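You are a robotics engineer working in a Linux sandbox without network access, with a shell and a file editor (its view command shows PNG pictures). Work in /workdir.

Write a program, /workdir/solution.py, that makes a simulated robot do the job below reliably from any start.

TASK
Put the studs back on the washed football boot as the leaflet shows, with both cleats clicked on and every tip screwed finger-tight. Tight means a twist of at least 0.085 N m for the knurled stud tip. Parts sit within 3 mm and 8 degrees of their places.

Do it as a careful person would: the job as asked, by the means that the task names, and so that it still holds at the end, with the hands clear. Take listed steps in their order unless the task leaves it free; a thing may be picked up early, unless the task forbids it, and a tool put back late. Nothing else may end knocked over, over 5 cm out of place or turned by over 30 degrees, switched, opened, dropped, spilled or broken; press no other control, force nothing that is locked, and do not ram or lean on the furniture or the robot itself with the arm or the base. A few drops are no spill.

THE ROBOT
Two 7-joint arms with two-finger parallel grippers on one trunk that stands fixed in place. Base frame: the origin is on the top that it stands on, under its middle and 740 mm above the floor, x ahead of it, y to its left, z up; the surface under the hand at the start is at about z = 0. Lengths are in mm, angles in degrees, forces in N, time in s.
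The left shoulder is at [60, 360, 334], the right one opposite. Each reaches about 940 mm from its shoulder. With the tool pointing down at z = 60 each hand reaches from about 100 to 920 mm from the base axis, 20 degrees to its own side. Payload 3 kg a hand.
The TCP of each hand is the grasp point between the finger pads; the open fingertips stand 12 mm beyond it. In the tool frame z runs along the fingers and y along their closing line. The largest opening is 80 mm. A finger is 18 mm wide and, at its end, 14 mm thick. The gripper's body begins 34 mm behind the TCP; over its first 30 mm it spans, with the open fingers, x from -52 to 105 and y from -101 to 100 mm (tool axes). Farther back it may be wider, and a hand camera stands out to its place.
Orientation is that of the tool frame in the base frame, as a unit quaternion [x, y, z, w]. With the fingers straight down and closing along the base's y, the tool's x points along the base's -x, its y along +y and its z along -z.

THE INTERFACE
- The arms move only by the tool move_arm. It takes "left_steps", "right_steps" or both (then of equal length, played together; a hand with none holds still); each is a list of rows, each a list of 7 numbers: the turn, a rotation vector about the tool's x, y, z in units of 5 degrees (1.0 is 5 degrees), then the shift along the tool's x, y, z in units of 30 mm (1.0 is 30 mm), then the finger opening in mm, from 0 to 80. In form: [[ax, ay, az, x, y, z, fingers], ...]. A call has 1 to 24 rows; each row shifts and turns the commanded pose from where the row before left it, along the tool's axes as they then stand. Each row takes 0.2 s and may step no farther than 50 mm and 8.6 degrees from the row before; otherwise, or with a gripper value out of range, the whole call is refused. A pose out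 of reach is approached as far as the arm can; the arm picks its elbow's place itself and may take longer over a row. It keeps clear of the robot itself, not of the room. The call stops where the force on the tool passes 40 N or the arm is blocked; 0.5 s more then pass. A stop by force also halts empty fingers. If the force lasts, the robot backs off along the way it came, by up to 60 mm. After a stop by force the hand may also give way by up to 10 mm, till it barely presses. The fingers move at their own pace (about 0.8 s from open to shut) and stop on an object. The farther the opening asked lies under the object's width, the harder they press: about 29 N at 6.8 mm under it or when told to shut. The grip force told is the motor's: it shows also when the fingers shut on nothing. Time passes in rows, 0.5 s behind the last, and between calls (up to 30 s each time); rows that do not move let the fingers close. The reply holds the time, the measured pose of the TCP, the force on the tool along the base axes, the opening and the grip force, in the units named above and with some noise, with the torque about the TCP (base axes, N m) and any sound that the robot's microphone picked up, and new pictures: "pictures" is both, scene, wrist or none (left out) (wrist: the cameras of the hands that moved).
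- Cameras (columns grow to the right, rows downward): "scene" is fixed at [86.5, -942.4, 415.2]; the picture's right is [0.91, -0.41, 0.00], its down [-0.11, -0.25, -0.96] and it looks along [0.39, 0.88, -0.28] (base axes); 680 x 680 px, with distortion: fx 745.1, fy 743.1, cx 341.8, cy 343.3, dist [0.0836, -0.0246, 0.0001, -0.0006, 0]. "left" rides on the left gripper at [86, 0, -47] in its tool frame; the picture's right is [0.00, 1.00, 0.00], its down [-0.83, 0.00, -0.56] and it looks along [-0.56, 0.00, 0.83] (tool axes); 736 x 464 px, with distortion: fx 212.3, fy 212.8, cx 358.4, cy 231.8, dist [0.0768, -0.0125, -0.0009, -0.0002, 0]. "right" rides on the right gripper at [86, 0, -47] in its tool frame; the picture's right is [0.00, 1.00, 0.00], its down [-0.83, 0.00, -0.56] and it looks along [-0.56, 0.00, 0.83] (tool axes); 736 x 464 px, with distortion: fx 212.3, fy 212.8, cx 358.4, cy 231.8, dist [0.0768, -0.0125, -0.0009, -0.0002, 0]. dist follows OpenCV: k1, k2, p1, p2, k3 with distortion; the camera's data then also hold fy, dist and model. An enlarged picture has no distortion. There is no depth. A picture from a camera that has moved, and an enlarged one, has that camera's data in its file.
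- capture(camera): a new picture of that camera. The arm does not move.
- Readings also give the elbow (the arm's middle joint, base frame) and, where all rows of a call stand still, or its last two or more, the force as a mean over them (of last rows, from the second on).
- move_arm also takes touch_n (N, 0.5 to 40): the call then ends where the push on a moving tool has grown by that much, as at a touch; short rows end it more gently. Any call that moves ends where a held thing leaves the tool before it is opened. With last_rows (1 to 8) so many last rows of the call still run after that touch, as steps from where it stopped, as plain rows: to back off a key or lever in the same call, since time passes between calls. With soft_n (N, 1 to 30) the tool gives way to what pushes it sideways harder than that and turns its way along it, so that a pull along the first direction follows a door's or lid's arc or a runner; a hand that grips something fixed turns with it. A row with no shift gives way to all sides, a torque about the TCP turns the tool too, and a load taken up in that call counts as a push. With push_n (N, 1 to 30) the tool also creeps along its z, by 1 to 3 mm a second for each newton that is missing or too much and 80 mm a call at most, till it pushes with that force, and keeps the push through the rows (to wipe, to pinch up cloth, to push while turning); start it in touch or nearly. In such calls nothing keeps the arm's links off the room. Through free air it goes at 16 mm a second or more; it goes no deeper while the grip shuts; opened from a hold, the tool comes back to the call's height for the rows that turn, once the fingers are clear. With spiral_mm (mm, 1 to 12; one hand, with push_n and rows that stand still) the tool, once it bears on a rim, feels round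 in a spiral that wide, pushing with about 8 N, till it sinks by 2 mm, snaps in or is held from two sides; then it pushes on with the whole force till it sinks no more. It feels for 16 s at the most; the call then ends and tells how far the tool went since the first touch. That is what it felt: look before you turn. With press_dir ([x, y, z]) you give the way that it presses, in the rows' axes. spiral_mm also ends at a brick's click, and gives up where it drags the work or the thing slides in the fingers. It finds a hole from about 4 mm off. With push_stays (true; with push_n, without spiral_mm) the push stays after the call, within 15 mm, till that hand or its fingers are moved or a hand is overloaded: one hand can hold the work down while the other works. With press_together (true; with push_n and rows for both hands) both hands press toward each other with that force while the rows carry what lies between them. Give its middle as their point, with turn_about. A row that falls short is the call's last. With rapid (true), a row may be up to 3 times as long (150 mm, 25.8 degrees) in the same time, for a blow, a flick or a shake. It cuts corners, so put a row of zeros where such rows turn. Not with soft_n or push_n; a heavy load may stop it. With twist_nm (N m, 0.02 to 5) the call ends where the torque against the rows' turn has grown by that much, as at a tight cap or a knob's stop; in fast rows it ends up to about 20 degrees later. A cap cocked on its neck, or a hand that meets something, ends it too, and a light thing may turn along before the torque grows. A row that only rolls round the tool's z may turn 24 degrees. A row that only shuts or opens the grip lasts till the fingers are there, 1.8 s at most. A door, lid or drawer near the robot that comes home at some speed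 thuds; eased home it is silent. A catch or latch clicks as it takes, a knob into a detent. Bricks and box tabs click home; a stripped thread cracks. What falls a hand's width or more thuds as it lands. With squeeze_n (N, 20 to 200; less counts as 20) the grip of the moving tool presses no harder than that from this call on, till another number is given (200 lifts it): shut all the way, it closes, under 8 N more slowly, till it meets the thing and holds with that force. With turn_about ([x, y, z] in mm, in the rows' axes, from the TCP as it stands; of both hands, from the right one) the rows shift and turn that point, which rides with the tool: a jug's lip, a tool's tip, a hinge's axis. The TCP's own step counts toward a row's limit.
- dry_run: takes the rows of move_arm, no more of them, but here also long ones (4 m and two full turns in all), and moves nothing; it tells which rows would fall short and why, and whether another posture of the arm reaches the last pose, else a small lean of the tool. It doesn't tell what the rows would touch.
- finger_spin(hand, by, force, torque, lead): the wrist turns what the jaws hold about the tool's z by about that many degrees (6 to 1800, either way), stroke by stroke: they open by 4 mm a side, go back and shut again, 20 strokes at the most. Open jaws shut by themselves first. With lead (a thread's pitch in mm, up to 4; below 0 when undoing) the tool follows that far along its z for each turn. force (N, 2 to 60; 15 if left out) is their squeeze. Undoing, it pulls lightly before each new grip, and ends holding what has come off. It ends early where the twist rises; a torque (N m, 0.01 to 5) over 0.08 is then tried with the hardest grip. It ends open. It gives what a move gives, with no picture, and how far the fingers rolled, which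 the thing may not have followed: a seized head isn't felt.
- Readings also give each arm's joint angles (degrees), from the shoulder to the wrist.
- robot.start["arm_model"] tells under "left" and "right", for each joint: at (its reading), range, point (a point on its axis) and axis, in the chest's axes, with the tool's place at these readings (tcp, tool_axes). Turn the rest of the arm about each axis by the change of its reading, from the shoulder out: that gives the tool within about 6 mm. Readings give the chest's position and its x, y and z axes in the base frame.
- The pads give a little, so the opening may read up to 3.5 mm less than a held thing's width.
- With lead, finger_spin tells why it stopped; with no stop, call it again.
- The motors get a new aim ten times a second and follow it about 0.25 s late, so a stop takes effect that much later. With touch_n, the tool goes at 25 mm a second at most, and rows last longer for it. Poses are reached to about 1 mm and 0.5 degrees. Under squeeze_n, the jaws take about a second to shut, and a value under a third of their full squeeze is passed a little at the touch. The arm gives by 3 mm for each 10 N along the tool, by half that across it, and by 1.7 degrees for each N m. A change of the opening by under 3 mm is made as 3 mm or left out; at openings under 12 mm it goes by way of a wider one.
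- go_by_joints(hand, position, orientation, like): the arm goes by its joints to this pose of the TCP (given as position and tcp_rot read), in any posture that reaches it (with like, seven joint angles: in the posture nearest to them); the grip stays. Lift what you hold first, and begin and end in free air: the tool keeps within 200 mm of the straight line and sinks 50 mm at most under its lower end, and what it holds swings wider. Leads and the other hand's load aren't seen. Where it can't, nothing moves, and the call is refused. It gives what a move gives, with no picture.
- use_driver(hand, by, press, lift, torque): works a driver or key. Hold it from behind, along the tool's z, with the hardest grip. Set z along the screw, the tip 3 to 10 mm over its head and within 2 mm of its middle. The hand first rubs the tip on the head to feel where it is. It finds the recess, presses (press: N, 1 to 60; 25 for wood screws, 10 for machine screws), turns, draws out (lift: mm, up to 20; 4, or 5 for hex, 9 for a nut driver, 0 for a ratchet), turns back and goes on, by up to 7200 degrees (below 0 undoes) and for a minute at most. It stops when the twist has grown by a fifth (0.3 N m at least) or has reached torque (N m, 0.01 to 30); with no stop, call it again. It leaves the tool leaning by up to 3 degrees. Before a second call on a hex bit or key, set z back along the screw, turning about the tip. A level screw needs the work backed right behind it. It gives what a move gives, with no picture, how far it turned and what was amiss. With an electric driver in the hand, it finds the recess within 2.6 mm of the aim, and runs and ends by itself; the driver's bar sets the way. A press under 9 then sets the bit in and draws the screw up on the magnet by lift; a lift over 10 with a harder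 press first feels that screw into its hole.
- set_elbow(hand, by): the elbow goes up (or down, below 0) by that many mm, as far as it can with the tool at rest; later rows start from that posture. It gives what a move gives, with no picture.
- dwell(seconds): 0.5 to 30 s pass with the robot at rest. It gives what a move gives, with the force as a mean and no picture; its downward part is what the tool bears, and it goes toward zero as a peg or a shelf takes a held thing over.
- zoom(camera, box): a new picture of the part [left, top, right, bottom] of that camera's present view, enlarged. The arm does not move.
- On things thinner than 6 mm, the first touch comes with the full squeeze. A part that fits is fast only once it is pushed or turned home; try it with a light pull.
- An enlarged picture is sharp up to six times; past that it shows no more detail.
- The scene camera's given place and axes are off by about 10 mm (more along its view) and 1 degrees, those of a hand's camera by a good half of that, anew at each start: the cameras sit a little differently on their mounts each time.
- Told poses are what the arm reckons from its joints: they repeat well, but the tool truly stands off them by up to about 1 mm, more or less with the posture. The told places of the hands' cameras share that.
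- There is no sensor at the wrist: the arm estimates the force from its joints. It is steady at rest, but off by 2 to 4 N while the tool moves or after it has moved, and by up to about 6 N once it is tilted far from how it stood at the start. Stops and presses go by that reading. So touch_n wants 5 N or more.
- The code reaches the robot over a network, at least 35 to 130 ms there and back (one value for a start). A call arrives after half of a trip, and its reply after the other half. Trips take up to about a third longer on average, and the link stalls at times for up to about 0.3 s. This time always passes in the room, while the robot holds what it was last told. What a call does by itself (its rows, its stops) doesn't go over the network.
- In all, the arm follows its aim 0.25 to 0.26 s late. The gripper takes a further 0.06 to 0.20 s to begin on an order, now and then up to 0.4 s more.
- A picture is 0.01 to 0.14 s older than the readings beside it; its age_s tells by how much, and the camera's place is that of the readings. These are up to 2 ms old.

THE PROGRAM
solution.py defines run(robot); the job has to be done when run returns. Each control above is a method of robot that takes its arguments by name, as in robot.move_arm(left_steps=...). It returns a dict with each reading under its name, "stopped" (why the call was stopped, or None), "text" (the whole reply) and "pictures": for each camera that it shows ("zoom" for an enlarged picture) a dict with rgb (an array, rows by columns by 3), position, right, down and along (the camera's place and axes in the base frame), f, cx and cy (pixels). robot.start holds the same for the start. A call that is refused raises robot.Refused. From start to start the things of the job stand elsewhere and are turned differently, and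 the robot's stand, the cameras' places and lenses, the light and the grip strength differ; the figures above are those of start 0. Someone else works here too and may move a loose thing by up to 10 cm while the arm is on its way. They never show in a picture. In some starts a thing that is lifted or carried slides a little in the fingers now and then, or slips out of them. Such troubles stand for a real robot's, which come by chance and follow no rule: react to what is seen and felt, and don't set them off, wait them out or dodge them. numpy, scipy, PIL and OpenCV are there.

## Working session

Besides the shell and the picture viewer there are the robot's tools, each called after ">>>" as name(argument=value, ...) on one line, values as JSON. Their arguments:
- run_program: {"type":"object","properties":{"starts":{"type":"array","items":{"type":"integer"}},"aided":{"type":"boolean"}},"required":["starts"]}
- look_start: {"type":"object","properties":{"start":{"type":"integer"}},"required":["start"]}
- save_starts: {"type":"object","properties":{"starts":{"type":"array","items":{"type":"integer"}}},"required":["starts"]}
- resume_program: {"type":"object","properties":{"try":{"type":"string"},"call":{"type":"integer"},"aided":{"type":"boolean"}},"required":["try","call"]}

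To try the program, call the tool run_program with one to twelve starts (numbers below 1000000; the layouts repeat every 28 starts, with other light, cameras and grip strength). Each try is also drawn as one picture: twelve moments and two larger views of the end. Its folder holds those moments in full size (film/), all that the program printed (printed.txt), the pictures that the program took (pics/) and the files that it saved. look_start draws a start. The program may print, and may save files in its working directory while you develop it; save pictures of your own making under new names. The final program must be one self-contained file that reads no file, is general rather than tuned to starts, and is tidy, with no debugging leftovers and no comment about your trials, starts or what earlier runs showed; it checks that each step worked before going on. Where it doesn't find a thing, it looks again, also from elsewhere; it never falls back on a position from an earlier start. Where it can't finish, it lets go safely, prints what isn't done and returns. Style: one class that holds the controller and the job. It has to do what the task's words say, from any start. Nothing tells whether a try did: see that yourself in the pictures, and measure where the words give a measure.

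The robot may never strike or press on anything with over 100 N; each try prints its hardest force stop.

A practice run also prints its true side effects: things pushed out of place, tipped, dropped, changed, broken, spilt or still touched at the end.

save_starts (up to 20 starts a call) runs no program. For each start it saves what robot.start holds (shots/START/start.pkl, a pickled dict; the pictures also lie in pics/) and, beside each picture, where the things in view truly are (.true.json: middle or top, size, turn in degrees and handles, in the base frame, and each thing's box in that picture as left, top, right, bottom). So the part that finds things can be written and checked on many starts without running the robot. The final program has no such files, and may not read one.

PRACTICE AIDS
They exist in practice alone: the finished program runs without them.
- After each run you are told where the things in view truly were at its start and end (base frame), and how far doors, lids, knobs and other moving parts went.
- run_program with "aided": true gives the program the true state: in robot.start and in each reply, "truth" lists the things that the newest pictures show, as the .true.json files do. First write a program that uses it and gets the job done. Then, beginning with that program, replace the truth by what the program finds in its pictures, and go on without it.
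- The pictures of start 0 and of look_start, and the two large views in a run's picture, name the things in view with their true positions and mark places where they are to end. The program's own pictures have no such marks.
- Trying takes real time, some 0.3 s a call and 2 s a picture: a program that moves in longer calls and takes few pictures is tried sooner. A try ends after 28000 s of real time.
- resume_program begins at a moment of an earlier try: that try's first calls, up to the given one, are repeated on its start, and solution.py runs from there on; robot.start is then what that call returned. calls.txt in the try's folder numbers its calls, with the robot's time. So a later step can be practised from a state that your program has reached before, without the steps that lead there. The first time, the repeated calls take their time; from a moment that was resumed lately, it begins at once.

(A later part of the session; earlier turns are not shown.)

View /workdir/v/a.png

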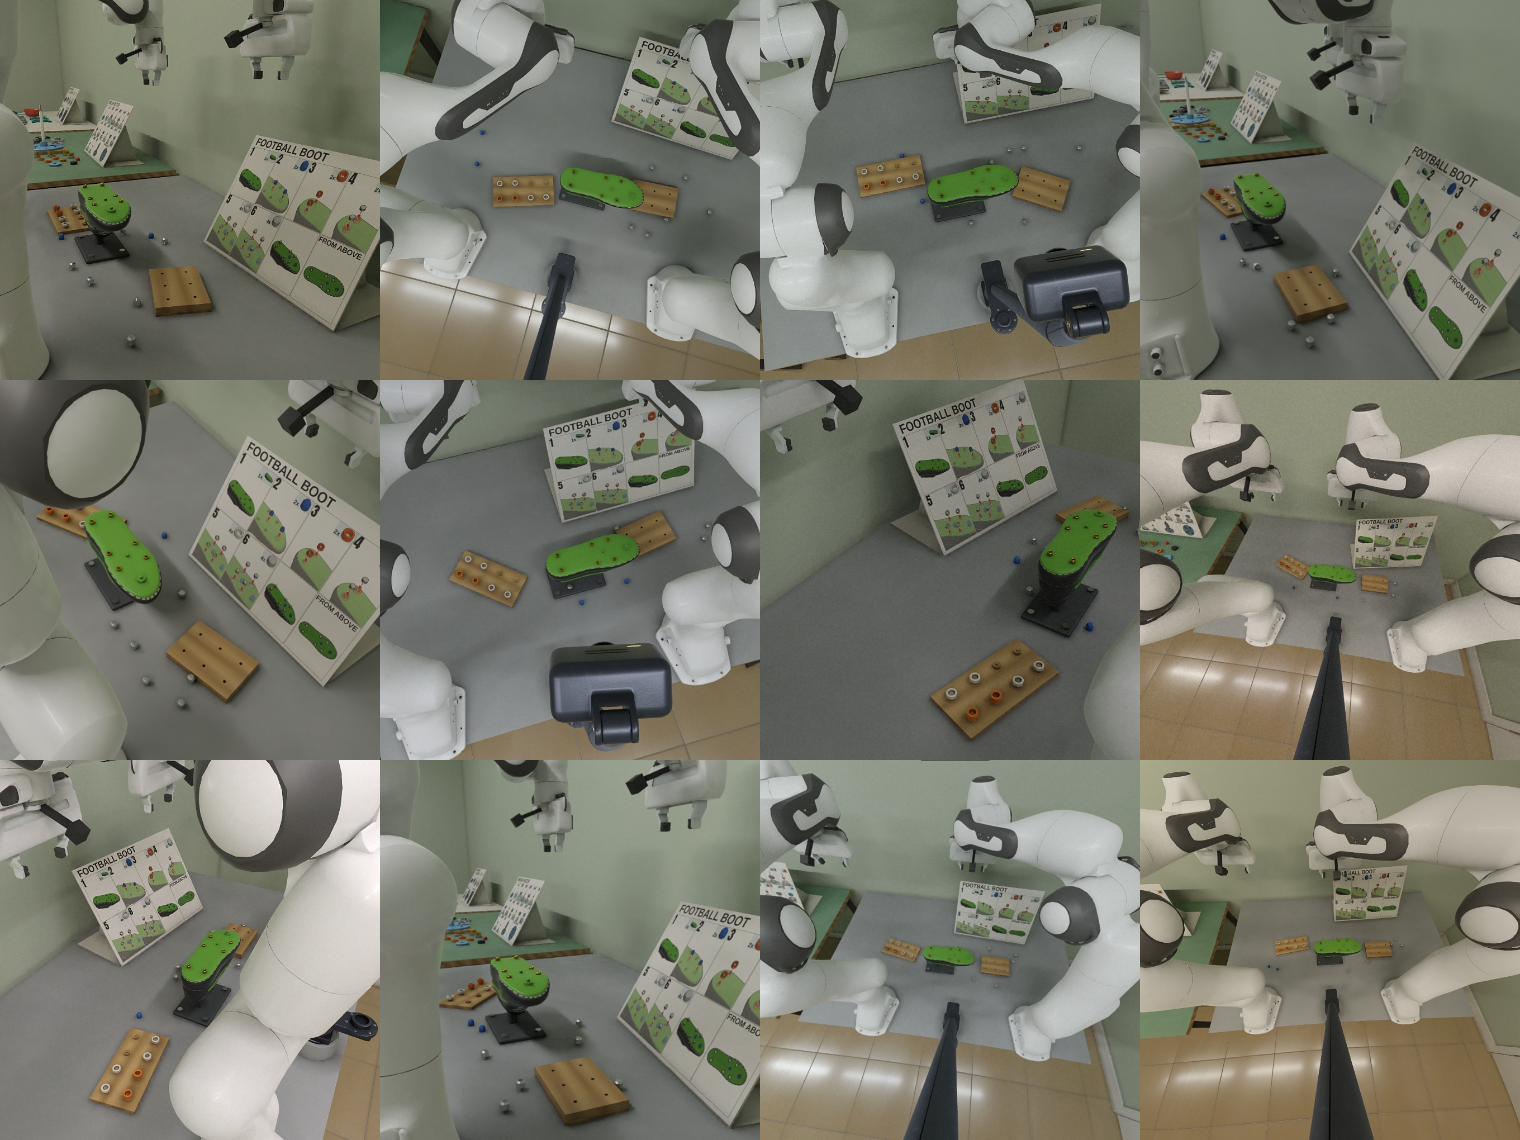

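```bash
cd /workdir && wc -l job.py && ls
```

```text
1447 job.py
ba0.pkl
ba0.py
db.pkl
db.py
dbg.py
dims.py
exp1.py
exp2.py
exp20.py
exp21.py
exp22.py
exp3.py
exp4.py
exp5.py
exp6.py
gridg.py
job.py
lay.py
lib0.py
meas.py
mk.sh
mock.py
mont.py
off.py
pics
pre0.py
runs
shots
solution.py
start0
t1.py
t10.py
t11.py
t12.py
t13.py
t14.py
t15.py
t16.py
t17.py
t18.py
t19.py
t2.py
t20.py
t3.py
t4.py
t5.py
t6.py
t7.py
t8.py
t9.py
v
```

```bash
cd /workdir && sed -n 1,420p job.py
```

```text
"""Puts the cleats, collars and tips back on a football boot that stands sole up.

Lengths are in mm, angles in degrees; places are in the base frame unless a name says otherwise.
"""
import heapq
import itertools

import cv2
import numpy as np
from scipy.optimize import least_squares, minimize
from scipy.spatial.transform import Rotation

HANDS = ("left", "right")
UP = np.array([0.0, 0.0, 1.0])

# The arms: link offsets in each link's own axes, and the signs that mirror the left arm's joints.
UPPER_ARM = np.array([82.5, 0.0, 316.0])
FOREARM = np.array([-82.5, 0.0, 384.0])
WRIST = np.array([-88.0, 0.0, 207.0])
MIRROR = {"left": np.array([-1, 1, -1, 1, -1, 1, -1]), "right": np.ones(7)}
FINGERTIP = 12.0
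PARKED = np.array([-35.0, -35, 0, 115, 0, 100, -30])
# Balls (x, y, z, radius) that enclose a hand with its camera, in the tool frame.
PALM = np.array([[0, y, z, 48] for y in (-65, 0, 65) for z in (-60, -110)]
                + [[0, -35, -10, 32], [0, 35, -10, 32], [90, 0, -67, 24], [50, 0, -80, 24]], float)

# The leaflet: the lean of its face, and its green drawings as (across, up the face, half width, half height).
LEAFLET_LEAN = np.radians(63.0)
DRAWINGS = np.array([[152, 197, 46, 19], [58, 182, 48, 27], [-67, 174, 37, 23], [-173, 170, 24, 23],
                     [134, 51, 68, 30], [32, 39, 38, 27], [-53, 74, 48, 20], [-151, 68, 47, 16]])

# The wooden boards: length, width and height, and the level that parts stand on.
BOARDS = {"peg board": (200, 100, 12, 16), "block": (150, 100, 18, 18)}

# The boot, from its middle, with the heel toward +y: seats, and (y, half width, underside) of its body.
BUSHES = np.array([[-21, 91, 150.0], [21, 91, 150.0], [-28, -5, 146.4], [28, -5, 146.4],
                   [-29, -50, 146.4], [29, -50, 146.4]])
PEGS = np.array([[0, -27, 147.3], [-3, -90, 147.3]])
SOLE = 141.0
BOOT_BODY = np.array([[-130, 2, 105], [-120, 23, 103], [-100, 38, 96], [-70, 46, 85], [-45, 48, 75], [-10, 43, 52],
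                      [10, 41, 40], [80, 39, 42], [100, 37, 42], [115, 28, 44], [125, 14, 70], [130, 2, 100]], float)

BOLTS = np.array([[x, y, 12] for x in (-38, 38) for y in (-9, 119)])
RIM = 1.1

# The leaflet's steps, in their order.
STEPS = [(kind, seat) for kind, seats in (("cleat", PEGS), ("orange", BUSHES[:2]), ("tip", BUSHES[:2]),
                                          ("white", BUSHES[2:]), ("tip", BUSHES[2:])) for seat in seats]
NAMES = {"cleat": "cleat", "orange": "orange collar", "white": "white collar", "tip": "tip"}
# How far the top of each part stands over its seat's top when it is home.
TOPS = {"cleat": 10.0, "orange": 4.1, "white": 4.1, "tip": 14.5}
# Screwing: the thread's pitch, and the twists (N m) that are asked for, the second if the fingers slip at the first.
PITCH = 0.8
TWISTS = (0.105, 0.09)
# Tilts of the tool for grips at the table, and places to look down on, from the boot's middle.
TILTS = (0, 14, -14, 26, -26, -32, 36, 44, 47)
LOOKOUTS = [np.array([[-100, 0], [70, 250], [120, 0], [70, -250]]),
            np.array([[-90, 170], [170, 150], [170, -150], [-90, -170]]),
            np.array([[20, 430], [230, 380], [300, 100], [20, -430]])]

# The parts: (radius, height) outlines about their middles; the tilts at which they can rest; the height of the
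# body that the pads take; how far above a standing part's foot the fingertips stay; the opening that they read.
SHAPES = {
    "cleat": {"profile": np.array([[0, -1], [3.2, -1], [3.2, -7], [6.5, -7], [6.95, -6.5], [6.95, 1], [4.3, 6.95],
                                   [0, 6.95]]),
              "tilts": (0, 90, 113, 180), "grip": -3.0, "fingertips": 1.5, "width": 12.8},
    "orange": {"profile": np.array([[5.5, -4.3], [6.2, -5], [8.3, -5], [8.95, -4.3], [8.95, 4.3], [8.3, 5], [6.2, 5],
                                    [5.5, 4.3]]),
               "tilts": (0, 90), "grip": 0.0, "fingertips": 2.0, "width": 16.7},
    "white": {"profile": np.array([[5.5, -2.8], [6.2, -3.5], [8.3, -3.5], [8.95, -2.8], [8.95, 2.8], [8.3, 3.5],
                                   [6.2, 3.5], [5.5, 2.8]]),
              "tilts": (0, 90), "grip": 0.0, "fingertips": 1.3, "width": 16.7},
    "tip": {"profile": np.array([[0, -8], [2.45, -8], [2.45, -2.5], [6.85, -2.5], [6.85, 5.5], [4.4, 8], [0, 8]]),
            "tilts": (0, 51, 90, 135, 180), "grip": 1.5, "fingertips": 6.8, "width": 12.6},
}


class Trouble(Exception):
    """A step did not work."""


class BootJob:
    """The controller of both arms and the job."""

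    def __init__(self, robot):
        self.robot = robot
        self.state = robot.start
        model = robot.start["arm_model"]
        self.shoulder = {h: np.add(robot.start["chest position"], model[h]["point"][1]) for h in HANDS}
        self.limits = {h: np.array(model[h]["range"], float) for h in HANDS}
        self.opening = dict.fromkeys(HANDS, 80.0)
        self.mount = {h: np.zeros(6) for h in HANDS}
        self.lens = {h: self.lens_in_tool(h) for h in HANDS}
        self.tint = {h: np.ones(3, np.float32) for h in HANDS}
        self.sole = {}
        self.boot = None
        self.leaflet = None
        self.boards = {}
        self.loose = []
        self.blanks = []
        self.lost = []
        self.done = {}
        self.snapped = False
        self.held = dict.fromkeys(HANDS)
        self.inside = dict.fromkeys(HANDS)
        self.shell = self.gripper_shell()

    # ------------------------------------------------------------------ geometry

    @staticmethod
    def turn(axis, degrees):
        """Rotation matrices about the axis 0, 1 or 2, for an angle or an array of angles."""
        angle = np.radians(np.asarray(degrees, float))
        i, j = (axis + 1) % 3, (axis + 2) % 3
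        matrix = np.zeros(angle.shape + (3, 3))
        matrix[..., axis, axis] = 1
        matrix[..., i, i] = matrix[..., j, j] = np.cos(angle)
        matrix[..., j, i] = np.sin(angle)
        matrix[..., i, j] = -np.sin(angle)
        return matrix

    def attitude(self, yaw, tilt=0.0):
        """The tool pointing down, turned by yaw and tilted about its closing line (above 0 lifts the camera)."""
        return self.turn(2, yaw) @ self.turn(1, 180 + tilt)

    @staticmethod
    def unit(vector):
        return vector / np.maximum(np.linalg.norm(vector, axis=-1, keepdims=True), 1e-9)

    @staticmethod
    def angle_between(first, second):
        return np.degrees(Rotation.from_matrix(first.T @ second).magnitude())

    # ------------------------------------------------------------------ kinematics

    def links(self, hand, joints):
        """Places of elbow, wrist and TCP, and the axes of each link, for rows of joint angles."""
        angles = np.atleast_2d(joints) * MIRROR[hand]
        axes = list(itertools.accumulate((self.turn(2 - k % 2, angles[:, k]) for k in range(7)), np.matmul))
        elbow = self.shoulder[hand] + axes[2] @ UPPER_ARM
        wrist = elbow + axes[3] @ FOREARM
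        return elbow, wrist, wrist + axes[5] @ WRIST, axes

    def postures(self, hand, place, axes, margin=5.0):
        """Rows of joint angles that reach a pose, found for a fine series of angles of the last joint."""
        last = np.arange(-209.0, 209.0, 1.5)
        sixth = axes @ self.turn(2, -last)
        reach = place - sixth @ WRIST - self.shoulder[hand]
        upper, fore = np.linalg.norm(UPPER_ARM), np.linalg.norm(FOREARM)
        straight = np.arctan2(UPPER_ARM[0], UPPER_ARM[2]) - np.arctan2(FOREARM[0], FOREARM[2])
        found = []
        with np.errstate(invalid="ignore"):
            bend = np.degrees(straight + np.arccos(((reach ** 2).sum(1) - upper ** 2 - fore ** 2) / (2 * upper * fore)))
            in_fourth = self.turn(1, -bend) @ UPPER_ARM + FOREARM
            in_sixth = np.einsum("nji,nj->ni", sixth, reach)
            sine = np.degrees(np.arcsin(-in_sixth[:, 1] / in_fourth[:, 0]))
            for roll in (sine, 180 - sine):
                pitch = np.degrees(np.arctan2(in_fourth[:, 0] * np.cos(np.radians(roll)), in_fourth[:, 2])
                                   - np.arctan2(in_sixth[:, 0], in_sixth[:, 2]))
                third = sixth @ self.turn(1, -pitch) @ self.turn(2, -roll) @ self.turn(1, -bend)
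                for sign in (1, -1):
                    first_three = np.degrees([np.arctan2(sign * third[:, 1, 2], sign * third[:, 0, 2]),
                                              sign * np.arccos(third[:, 2, 2]),
                                              np.arctan2(sign * third[:, 2, 1], -sign * third[:, 2, 0])])
                    angles = (np.array([*first_three, bend, roll, pitch]).T + 180) % 360 - 180
                    found.append(np.c_[angles, last] * MIRROR[hand])
        found = np.vstack(found)
        low, high = self.limits[hand].T
        return found[((found > low + margin) & (found < high - margin)).all(1)]

    def strain(self, hand, joints):
        """How awkward postures are: a swung elbow, a rolled forearm and joints near their limits count."""
        joints = np.atleast_2d(joints)
        low, high = self.limits[hand].T
        room = np.minimum(joints - low, high - joints)
        near = (np.clip(1 - room / [25, 25, 25, 14, 25, 25, 30], 0, None) ** 2).sum(1)
        return (joints[:, 2] / 70) ** 2 + (joints[:, 4] / 70) ** 2 + 4 * near

    def follow(self, hand, joints, poses):
        """The postures that carry one posture on through nearby poses, or None where a limit is in the way."""
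        chain = [joints]
        low, high = self.limits[hand].T
        for place, goal in poses:
            for _ in range(3):
                elbow, wrist, tcp, axes = self.links(hand, joints)
                hinges = np.array([axes[k][0][:, 2 - k % 2] for k in range(7)]) * MIRROR[hand][:, None]
                levers = tcp - np.vstack([[self.shoulder[hand]] * 3, elbow, wrist, wrist, tcp])
                jacobian = np.c_[np.cross(hinges, levers), 300 * hinges].T
                miss = np.r_[place - tcp[0], 300 * Rotation.from_matrix(goal @ axes[6][0].T).as_rotvec()]
                joints = joints + np.degrees(np.linalg.pinv(jacobian) @ miss)
            if np.linalg.norm(miss) > 1 or (joints < low + 3).any() or (joints > high - 3).any() \
                    or abs(joints - chain[-1]).max() > 15:
                return None
            chain.append(joints)
        return np.array(chain)

    # ------------------------------------------------------------------ clearances

    @staticmethod
    def box_points(low, high, spacing):
        """Points on the faces of a box."""
        counts = [int(np.ceil((b - a) / spacing)) + 1 for a, b in zip(low, high)]
        grid = np.array(list(itertools.product(*map(np.linspace, low, high, counts))))
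        return grid[((grid == low) | (grid == high)).any(1)]

    def gripper_shell(self):
        """Points on the gripper's body, its fittings and its camera, in the tool frame."""
        body = self.box_points([-1, -102, -104], [1, 102, -34], 14)
        body = np.vstack([np.c_[share * np.interp(body[:, 2], [-104, -34], [30, 20]), body[:, 1:]][
            (abs(share) == 1) | (body[:, 2] == -34) | (abs(body[:, 1]) == 102)] for share in (-1, -0.33, 0.33, 1)])
        camera = self.box_points([-13, -14, -13], [13, 14, 13], 13) @ self.turn(1, 34) + [91.5, 0, -67.5]
        rod = np.linspace([30, 0, -90], [80, 0, -68], 5)
        flange = [[45 * np.cos(a), 45 * np.sin(a), z] for a in np.radians(range(0, 360, 20)) for z in (-107, -125, -143, -160)]
        return np.unique(np.vstack([body, camera, rod, flange, self.box_points([-53, -17, -81], [-31, 17, -45], 12),
                                    self.box_points([-42, -91, -145], [42, -45, -108], 23),
                                    self.box_points([-6, 45, -128], [6, 104, -104], 20)]), axis=0)

    def hand_points(self, opening):
        """Points on the whole hand at this opening, in the tool frame."""
        finger = np.vstack([self.box_points([-9, 0, -6], [9, 14.5, FINGERTIP], 9),
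                            self.box_points([-10, 10, -34], [10, 26, -20], 20), [[-10, 21, -13], [10, 21, -13]]])
        finger = finger + [0, opening / 2, 0]
        return np.vstack([self.shell, finger, finger * [1, -1, 1]])

    def arm_balls(self, hand, joints):
        """Balls that enclose the moving links: their middles for each posture, and their radii."""
        elbow, wrist, tcp, axes = self.links(hand, joints)
        shoulder = np.broadcast_to(self.shoulder[hand], elbow.shape)
        layout = [(shoulder, 1, [0, 55, 0], 68), (shoulder, 1, [0, -55, 0], 68), (shoulder, 1, [0, 0, 100], 72),
                  (shoulder, 2, [0, 0, 190], 68), (shoulder, 2, [35, 0, 255], 72),
                  (elbow, 3, [0, 50, 0], 64), (elbow, 3, [0, -50, 0], 64), (elbow, 3, [-55, 0, 65], 72),
                  (wrist, 4, [0, 0, -255], 64), (wrist, 4, [0, 0, -190], 66),
                  *[(wrist, 4, [0, y, z], 50) for y in (-65, 0, 65) for z in (-130, -65)],
                  *[(wrist, 4, [0, y, 0], 50) for y in (-75, -30, 30, 75)],
                  (wrist, 5, [-44, 0, 0], 52), (tcp, 6, [0, 0, -190], 50), (tcp, 6, [0, 0, -235], 50)]
        return (np.stack([origin + axes[link] @ offset for origin, link, offset, _ in layout], axis=1),
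                np.array([radius for *_, radius in layout], float))

    @staticmethod
    def box_distance(points, low, high):
        beyond = np.maximum(np.subtract(low, points), np.subtract(points, high))
        return np.linalg.norm(np.maximum(beyond, 0), axis=-1) + np.minimum(beyond.max(-1), 0)

    @staticmethod
    def rod_distance(points, start, end, radius):
        start, span = np.asarray(start, float), np.subtract(end, start)
        share = np.clip((points - start) @ span / (span @ span), 0, 1)
        return np.linalg.norm(points - start - share[..., None] * span, axis=-1) - radius

    def local(self, points, pose):
        """Points in the frame of a thing that stands on the table at (x, y, yaw)."""
        return (points - [pose[0], pose[1], 0]) @ self.turn(2, pose[2])

    def placed(self, points, pose):
        """Points of a thing's own frame in the base frame."""
        return points @ self.turn(2, -pose[2]) + [pose[0], pose[1], 0]

    def boot_distance(self, points):
        """Distance to the boot and its stand."""
        own = self.local(points, self.boot)
        x, y, z = np.moveaxis(own, -1, 0)
        stations, widths, undersides = BOOT_BODY.T
        slope = np.interp(y, stations, np.gradient(widths, stations))
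        beside = np.maximum((abs(x) - np.interp(y, stations, widths)) / np.hypot(1, slope), abs(y) - stations[-1])
        beside = np.maximum(beside, abs(x) - widths.max())
        over = np.maximum(z - SOLE, 0.85 * (np.interp(y, stations, undersides) - z))
        body = np.hypot(np.maximum(beside, 0), np.maximum(over, 0)) + np.minimum(np.maximum(beside, over), 0)
        return np.minimum.reduce([body, self.box_distance(own, [-50, -22, -20], [50, 132, 8]),
                                  self.box_distance(own, [-45, -16, 0], [45, 126, 13]),
                                  self.box_distance(own, [-12, 48, 0], [12, 82, 60])])

    def stud_distance(self, points):
        """Distance to the space that the studs take up."""
        if self.boot is None:
            return np.full(points.shape[:-1], 99.0)
        return self.box_distance(self.local(points, self.boot), [-38, -100, 140], [38, 100, 164])

    def leaflet_distance(self, points):
        """Distance to the leaflet, taken as a solid wedge whose face rises from the frame's y axis."""
        own = self.local(points, self.leaflet)
        face = own[..., 2] * np.cos(LEAFLET_LEAN) - own[..., 0] * np.sin(LEAFLET_LEAN)
        return np.maximum(face, self.box_distance(own, [0, -212, -20], [200, 212, 267]))

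    def room_distance(self, points):
        """Distance to the tall things: wall, camera mast, arm bases, boot and leaflet."""
        found = [self.rod_distance(points, [-10, 0, 0], [-10, 0, 40], 62),
                 self.box_distance(points, [-125, -30, 80], [68, 30, 112]),
                 self.rod_distance(points, [-20, 0, 110], [-200, 0, 800], 30),
                 self.box_distance(points, [-260, -90, 800], [-50, 90, 1000])]
        if self.boot is not None:
            found += [self.boot[0] + 480 - points[..., 0], self.boot_distance(points),
                      np.maximum(self.boot[1] + 720 - points[..., 1], points[..., 2] - 280)]
        if self.leaflet is not None:
            found.append(self.leaflet_distance(points))
        else:
            found.append(np.maximum(points[..., 2] - 275, 330 - points[..., 0]))
        return np.minimum.reduce(found)

    def base_distance(self, hand, points):
        """Distance to the fixed foot and the column of an arm."""
        x, y, z = self.shoulder[hand]
        return np.minimum(self.rod_distance(points, [x, y, 0], [x, y, z], 70),
                          self.box_distance(points, [x - 155, y - 97, -20], [x + 73, y + 97, 25]))

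    def low_distance(self, points, spare=None):
        """Distance to the boards and to the small parts, but for those at the spared place."""
        found = [np.full(points.shape[:-1], 99.0)]
        for name, pose in self.boards.items():
            half = np.divide(BOARDS[name][:3], [2, 2, 1])
            found.append(self.box_distance(self.local(points, pose), -half, half))
        for part in self.loose:
            if spare is None or np.linalg.norm(part["at"][:2] - spare[:2]) > 9:
                found.append(np.linalg.norm(points - part["at"], axis=-1) - 10.5)
        return np.minimum.reduce(found)

    def hand_clearance(self, places, axes, opening):
        """The least distance of the hand to the tall things and the arm bases, for each pose."""
        points = np.einsum("nij,kj->nki", axes, self.hand_points(opening)) + places[:, None]
        return np.minimum.reduce([self.room_distance(points), *(self.base_distance(h, points) for h in HANDS)]).min(1)

    def arm_clearance(self, hand, joints, partner):
        """The least distance of the arm's links to the room, the robot and the other arm, for each posture."""
        balls, radii = self.arm_balls(hand, joints)
        _, _, tcp, axes = self.links(hand, joints)
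        other = self.other(hand)
        gaps = [(np.minimum.reduce([self.room_distance(balls), balls[..., 2] - 25, self.base_distance(other, balls)])
                 - radii).min(1),
                (self.base_distance(hand, balls[:, 10:]) - radii[10:]).min(1) + 15]
        palm = np.einsum("nij,kj->nki", axes[6], PALM[:, :3]) + tcp[:, None]
        gaps.append(self.ball_gap(palm, PALM[:, 3], balls[:, :5], radii[:5]) + 15)
        gaps.append(self.ball_gap(*self.all_balls(hand, joints), *self.all_balls(other, partner)) - 10)
        return np.minimum.reduce(gaps)

    def all_balls(self, hand, joints):
        """Balls that enclose the arm and its hand."""
        balls, radii = self.arm_balls(hand, joints)
        _, _, tcp, axes = self.links(hand, joints)
        palm = np.einsum("nij,kj->nki", axes[6], PALM[:, :3]) + tcp[:, None]
        return np.concatenate([balls, palm], axis=1), np.r_[radii, PALM[:, 3]]

    @staticmethod
    def ball_gap(first, first_radii, second, second_radii):
        gaps = np.linalg.norm(first[:, :, None] - second[:, None], axis=-1) - first_radii[:, None] - second_radii
        return gaps.min((1, 2))

    def free_air(self, hand, joints):
        """The clearance of arm, hand and load on a journey, for each posture."""
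        _, _, tcp, axes = self.links(hand, joints)
        points = np.einsum("nij,kj->nki", axes[6], self.hand_points(self.opening[hand])[::3]) + tcp[:, None]
        points = np.concatenate([points, (tcp + 24 * axes[6][:, :, 2])[:, None]], axis=1)
        gaps = [self.room_distance(points), self.stud_distance(points), points[..., 2] - 22,
                *(self.base_distance(h, points) for h in HANDS)]
        return np.minimum(np.minimum.reduce(gaps).min(1), self.arm_clearance(hand, joints, self.joints(self.other(hand))))

    # ------------------------------------------------------------------ moves

    @staticmethod
    def other(hand):
        return HANDS[hand == "left"]

    def joints(self, hand):
        return np.array(self.state[f"{hand}_joint angles"], float)

    def pose(self, hand):
        return (np.array(self.state[f"{hand}_position"], float),
                Rotation.from_quat(self.state[f"{hand}_tcp_rot"]).as_matrix())

    def call(self, control, **arguments):
        """Runs a control that moves the robot, keeps its readings, and notices a snap or a part that slips out."""
        self.state = getattr(self.robot, control)(**arguments)
        self.snapped |= any(line.startswith("heard") and ("snap" in line or "click" in line)
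                            for line in self.state["text"].splitlines())
        for hand, held in self.held.items():
            if held and self.state[f"{hand}_width"] < 6:
                self.held[hand] = None
                self.lost.append(self.pose(hand)[0])
                raise Trouble(f"the {NAMES[held['kind']]} slipped out of the fingers")
        return self.state

    def leg_is_free(self, hand, start, end, ends):
        """Whether a straight line of the joints keeps its distance; near the journey's ends less will do."""
        path = np.linspace(start, end, int(abs(end - start).max() / 3) + 2)
        needed = np.full(len(path), 25.0)
        for joints, clearance in ends:
            needed = np.minimum(needed, clearance - 2 + 0.5 * np.maximum(abs(path - joints).max(1) - 4, 0))
        return all((self.free_air(hand, path[part]) >= needed[part]).all() for part in (np.s_[1::6], np.s_[:]))

    def route(self, hand, goal):
        """Postures that lead to the goal through free air, by way of raised postures where needed."""
        start = self.joints(hand)
        ends = [(joints, self.free_air(hand, joints)[0]) for joints in (start, goal)]
        if self.leg_is_free(hand, start, goal, ends):
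            return [goal]
        nodes = [start, goal]
        for joints in (start, goal):
            _, _, tcp, axes = self.links(hand, joints)
            outward = self.unit((tcp[0] - self.shoulder[hand]) * [1, 1, 0])
            for rise, out in itertools.product((70, 160, 300), (0, 60, -60)):
                options = self.postures(hand, tcp[0] + rise * UP + out * outward, axes[6][0])
                if len(options):
                    nodes.append(options[np.linalg.norm(options - joints, axis=1).argmin()])
        for share, lean in itertools.product((0, 0.5, 1), (-10, -40)):
            joints = start + share * (goal - start)
            nodes.append(np.array([np.clip(joints[0] + joints[2], -30, 60), lean, 0, 110, 0, 70 - lean, joints[6]]))
        dice = np.random.default_rng(0)
        for spread in (0, 15, 30, 45):
            drawn = np.array(nodes)[dice.integers(len(nodes), size=3 * spread)] + dice.normal(0, spread, (3 * spread, 7))
            drawn = np.clip(drawn, *(self.limits[hand] + [12, -12]).T)
            nodes += list(drawn[self.free_air(hand, drawn) > 25][:spread]) if spread else []
            chain = self.shortest_chain(hand, nodes, ends)
            if chain:
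                return chain
        raise Trouble(f"there is no free way for the {hand} arm")

    def shortest_chain(self, hand, nodes, ends):
        """The postures on the shortest free way from the first node to the second, or None."""
        queue, reached = [(0.0, 0.0, [0])], set()
        while queue:
            _, length, chain = heapq.heappop(queue)
            if chain[-1] in reached or chain[1:] and not self.leg_is_free(hand, nodes[chain[-2]], nodes[chain[-1]], ends):
```

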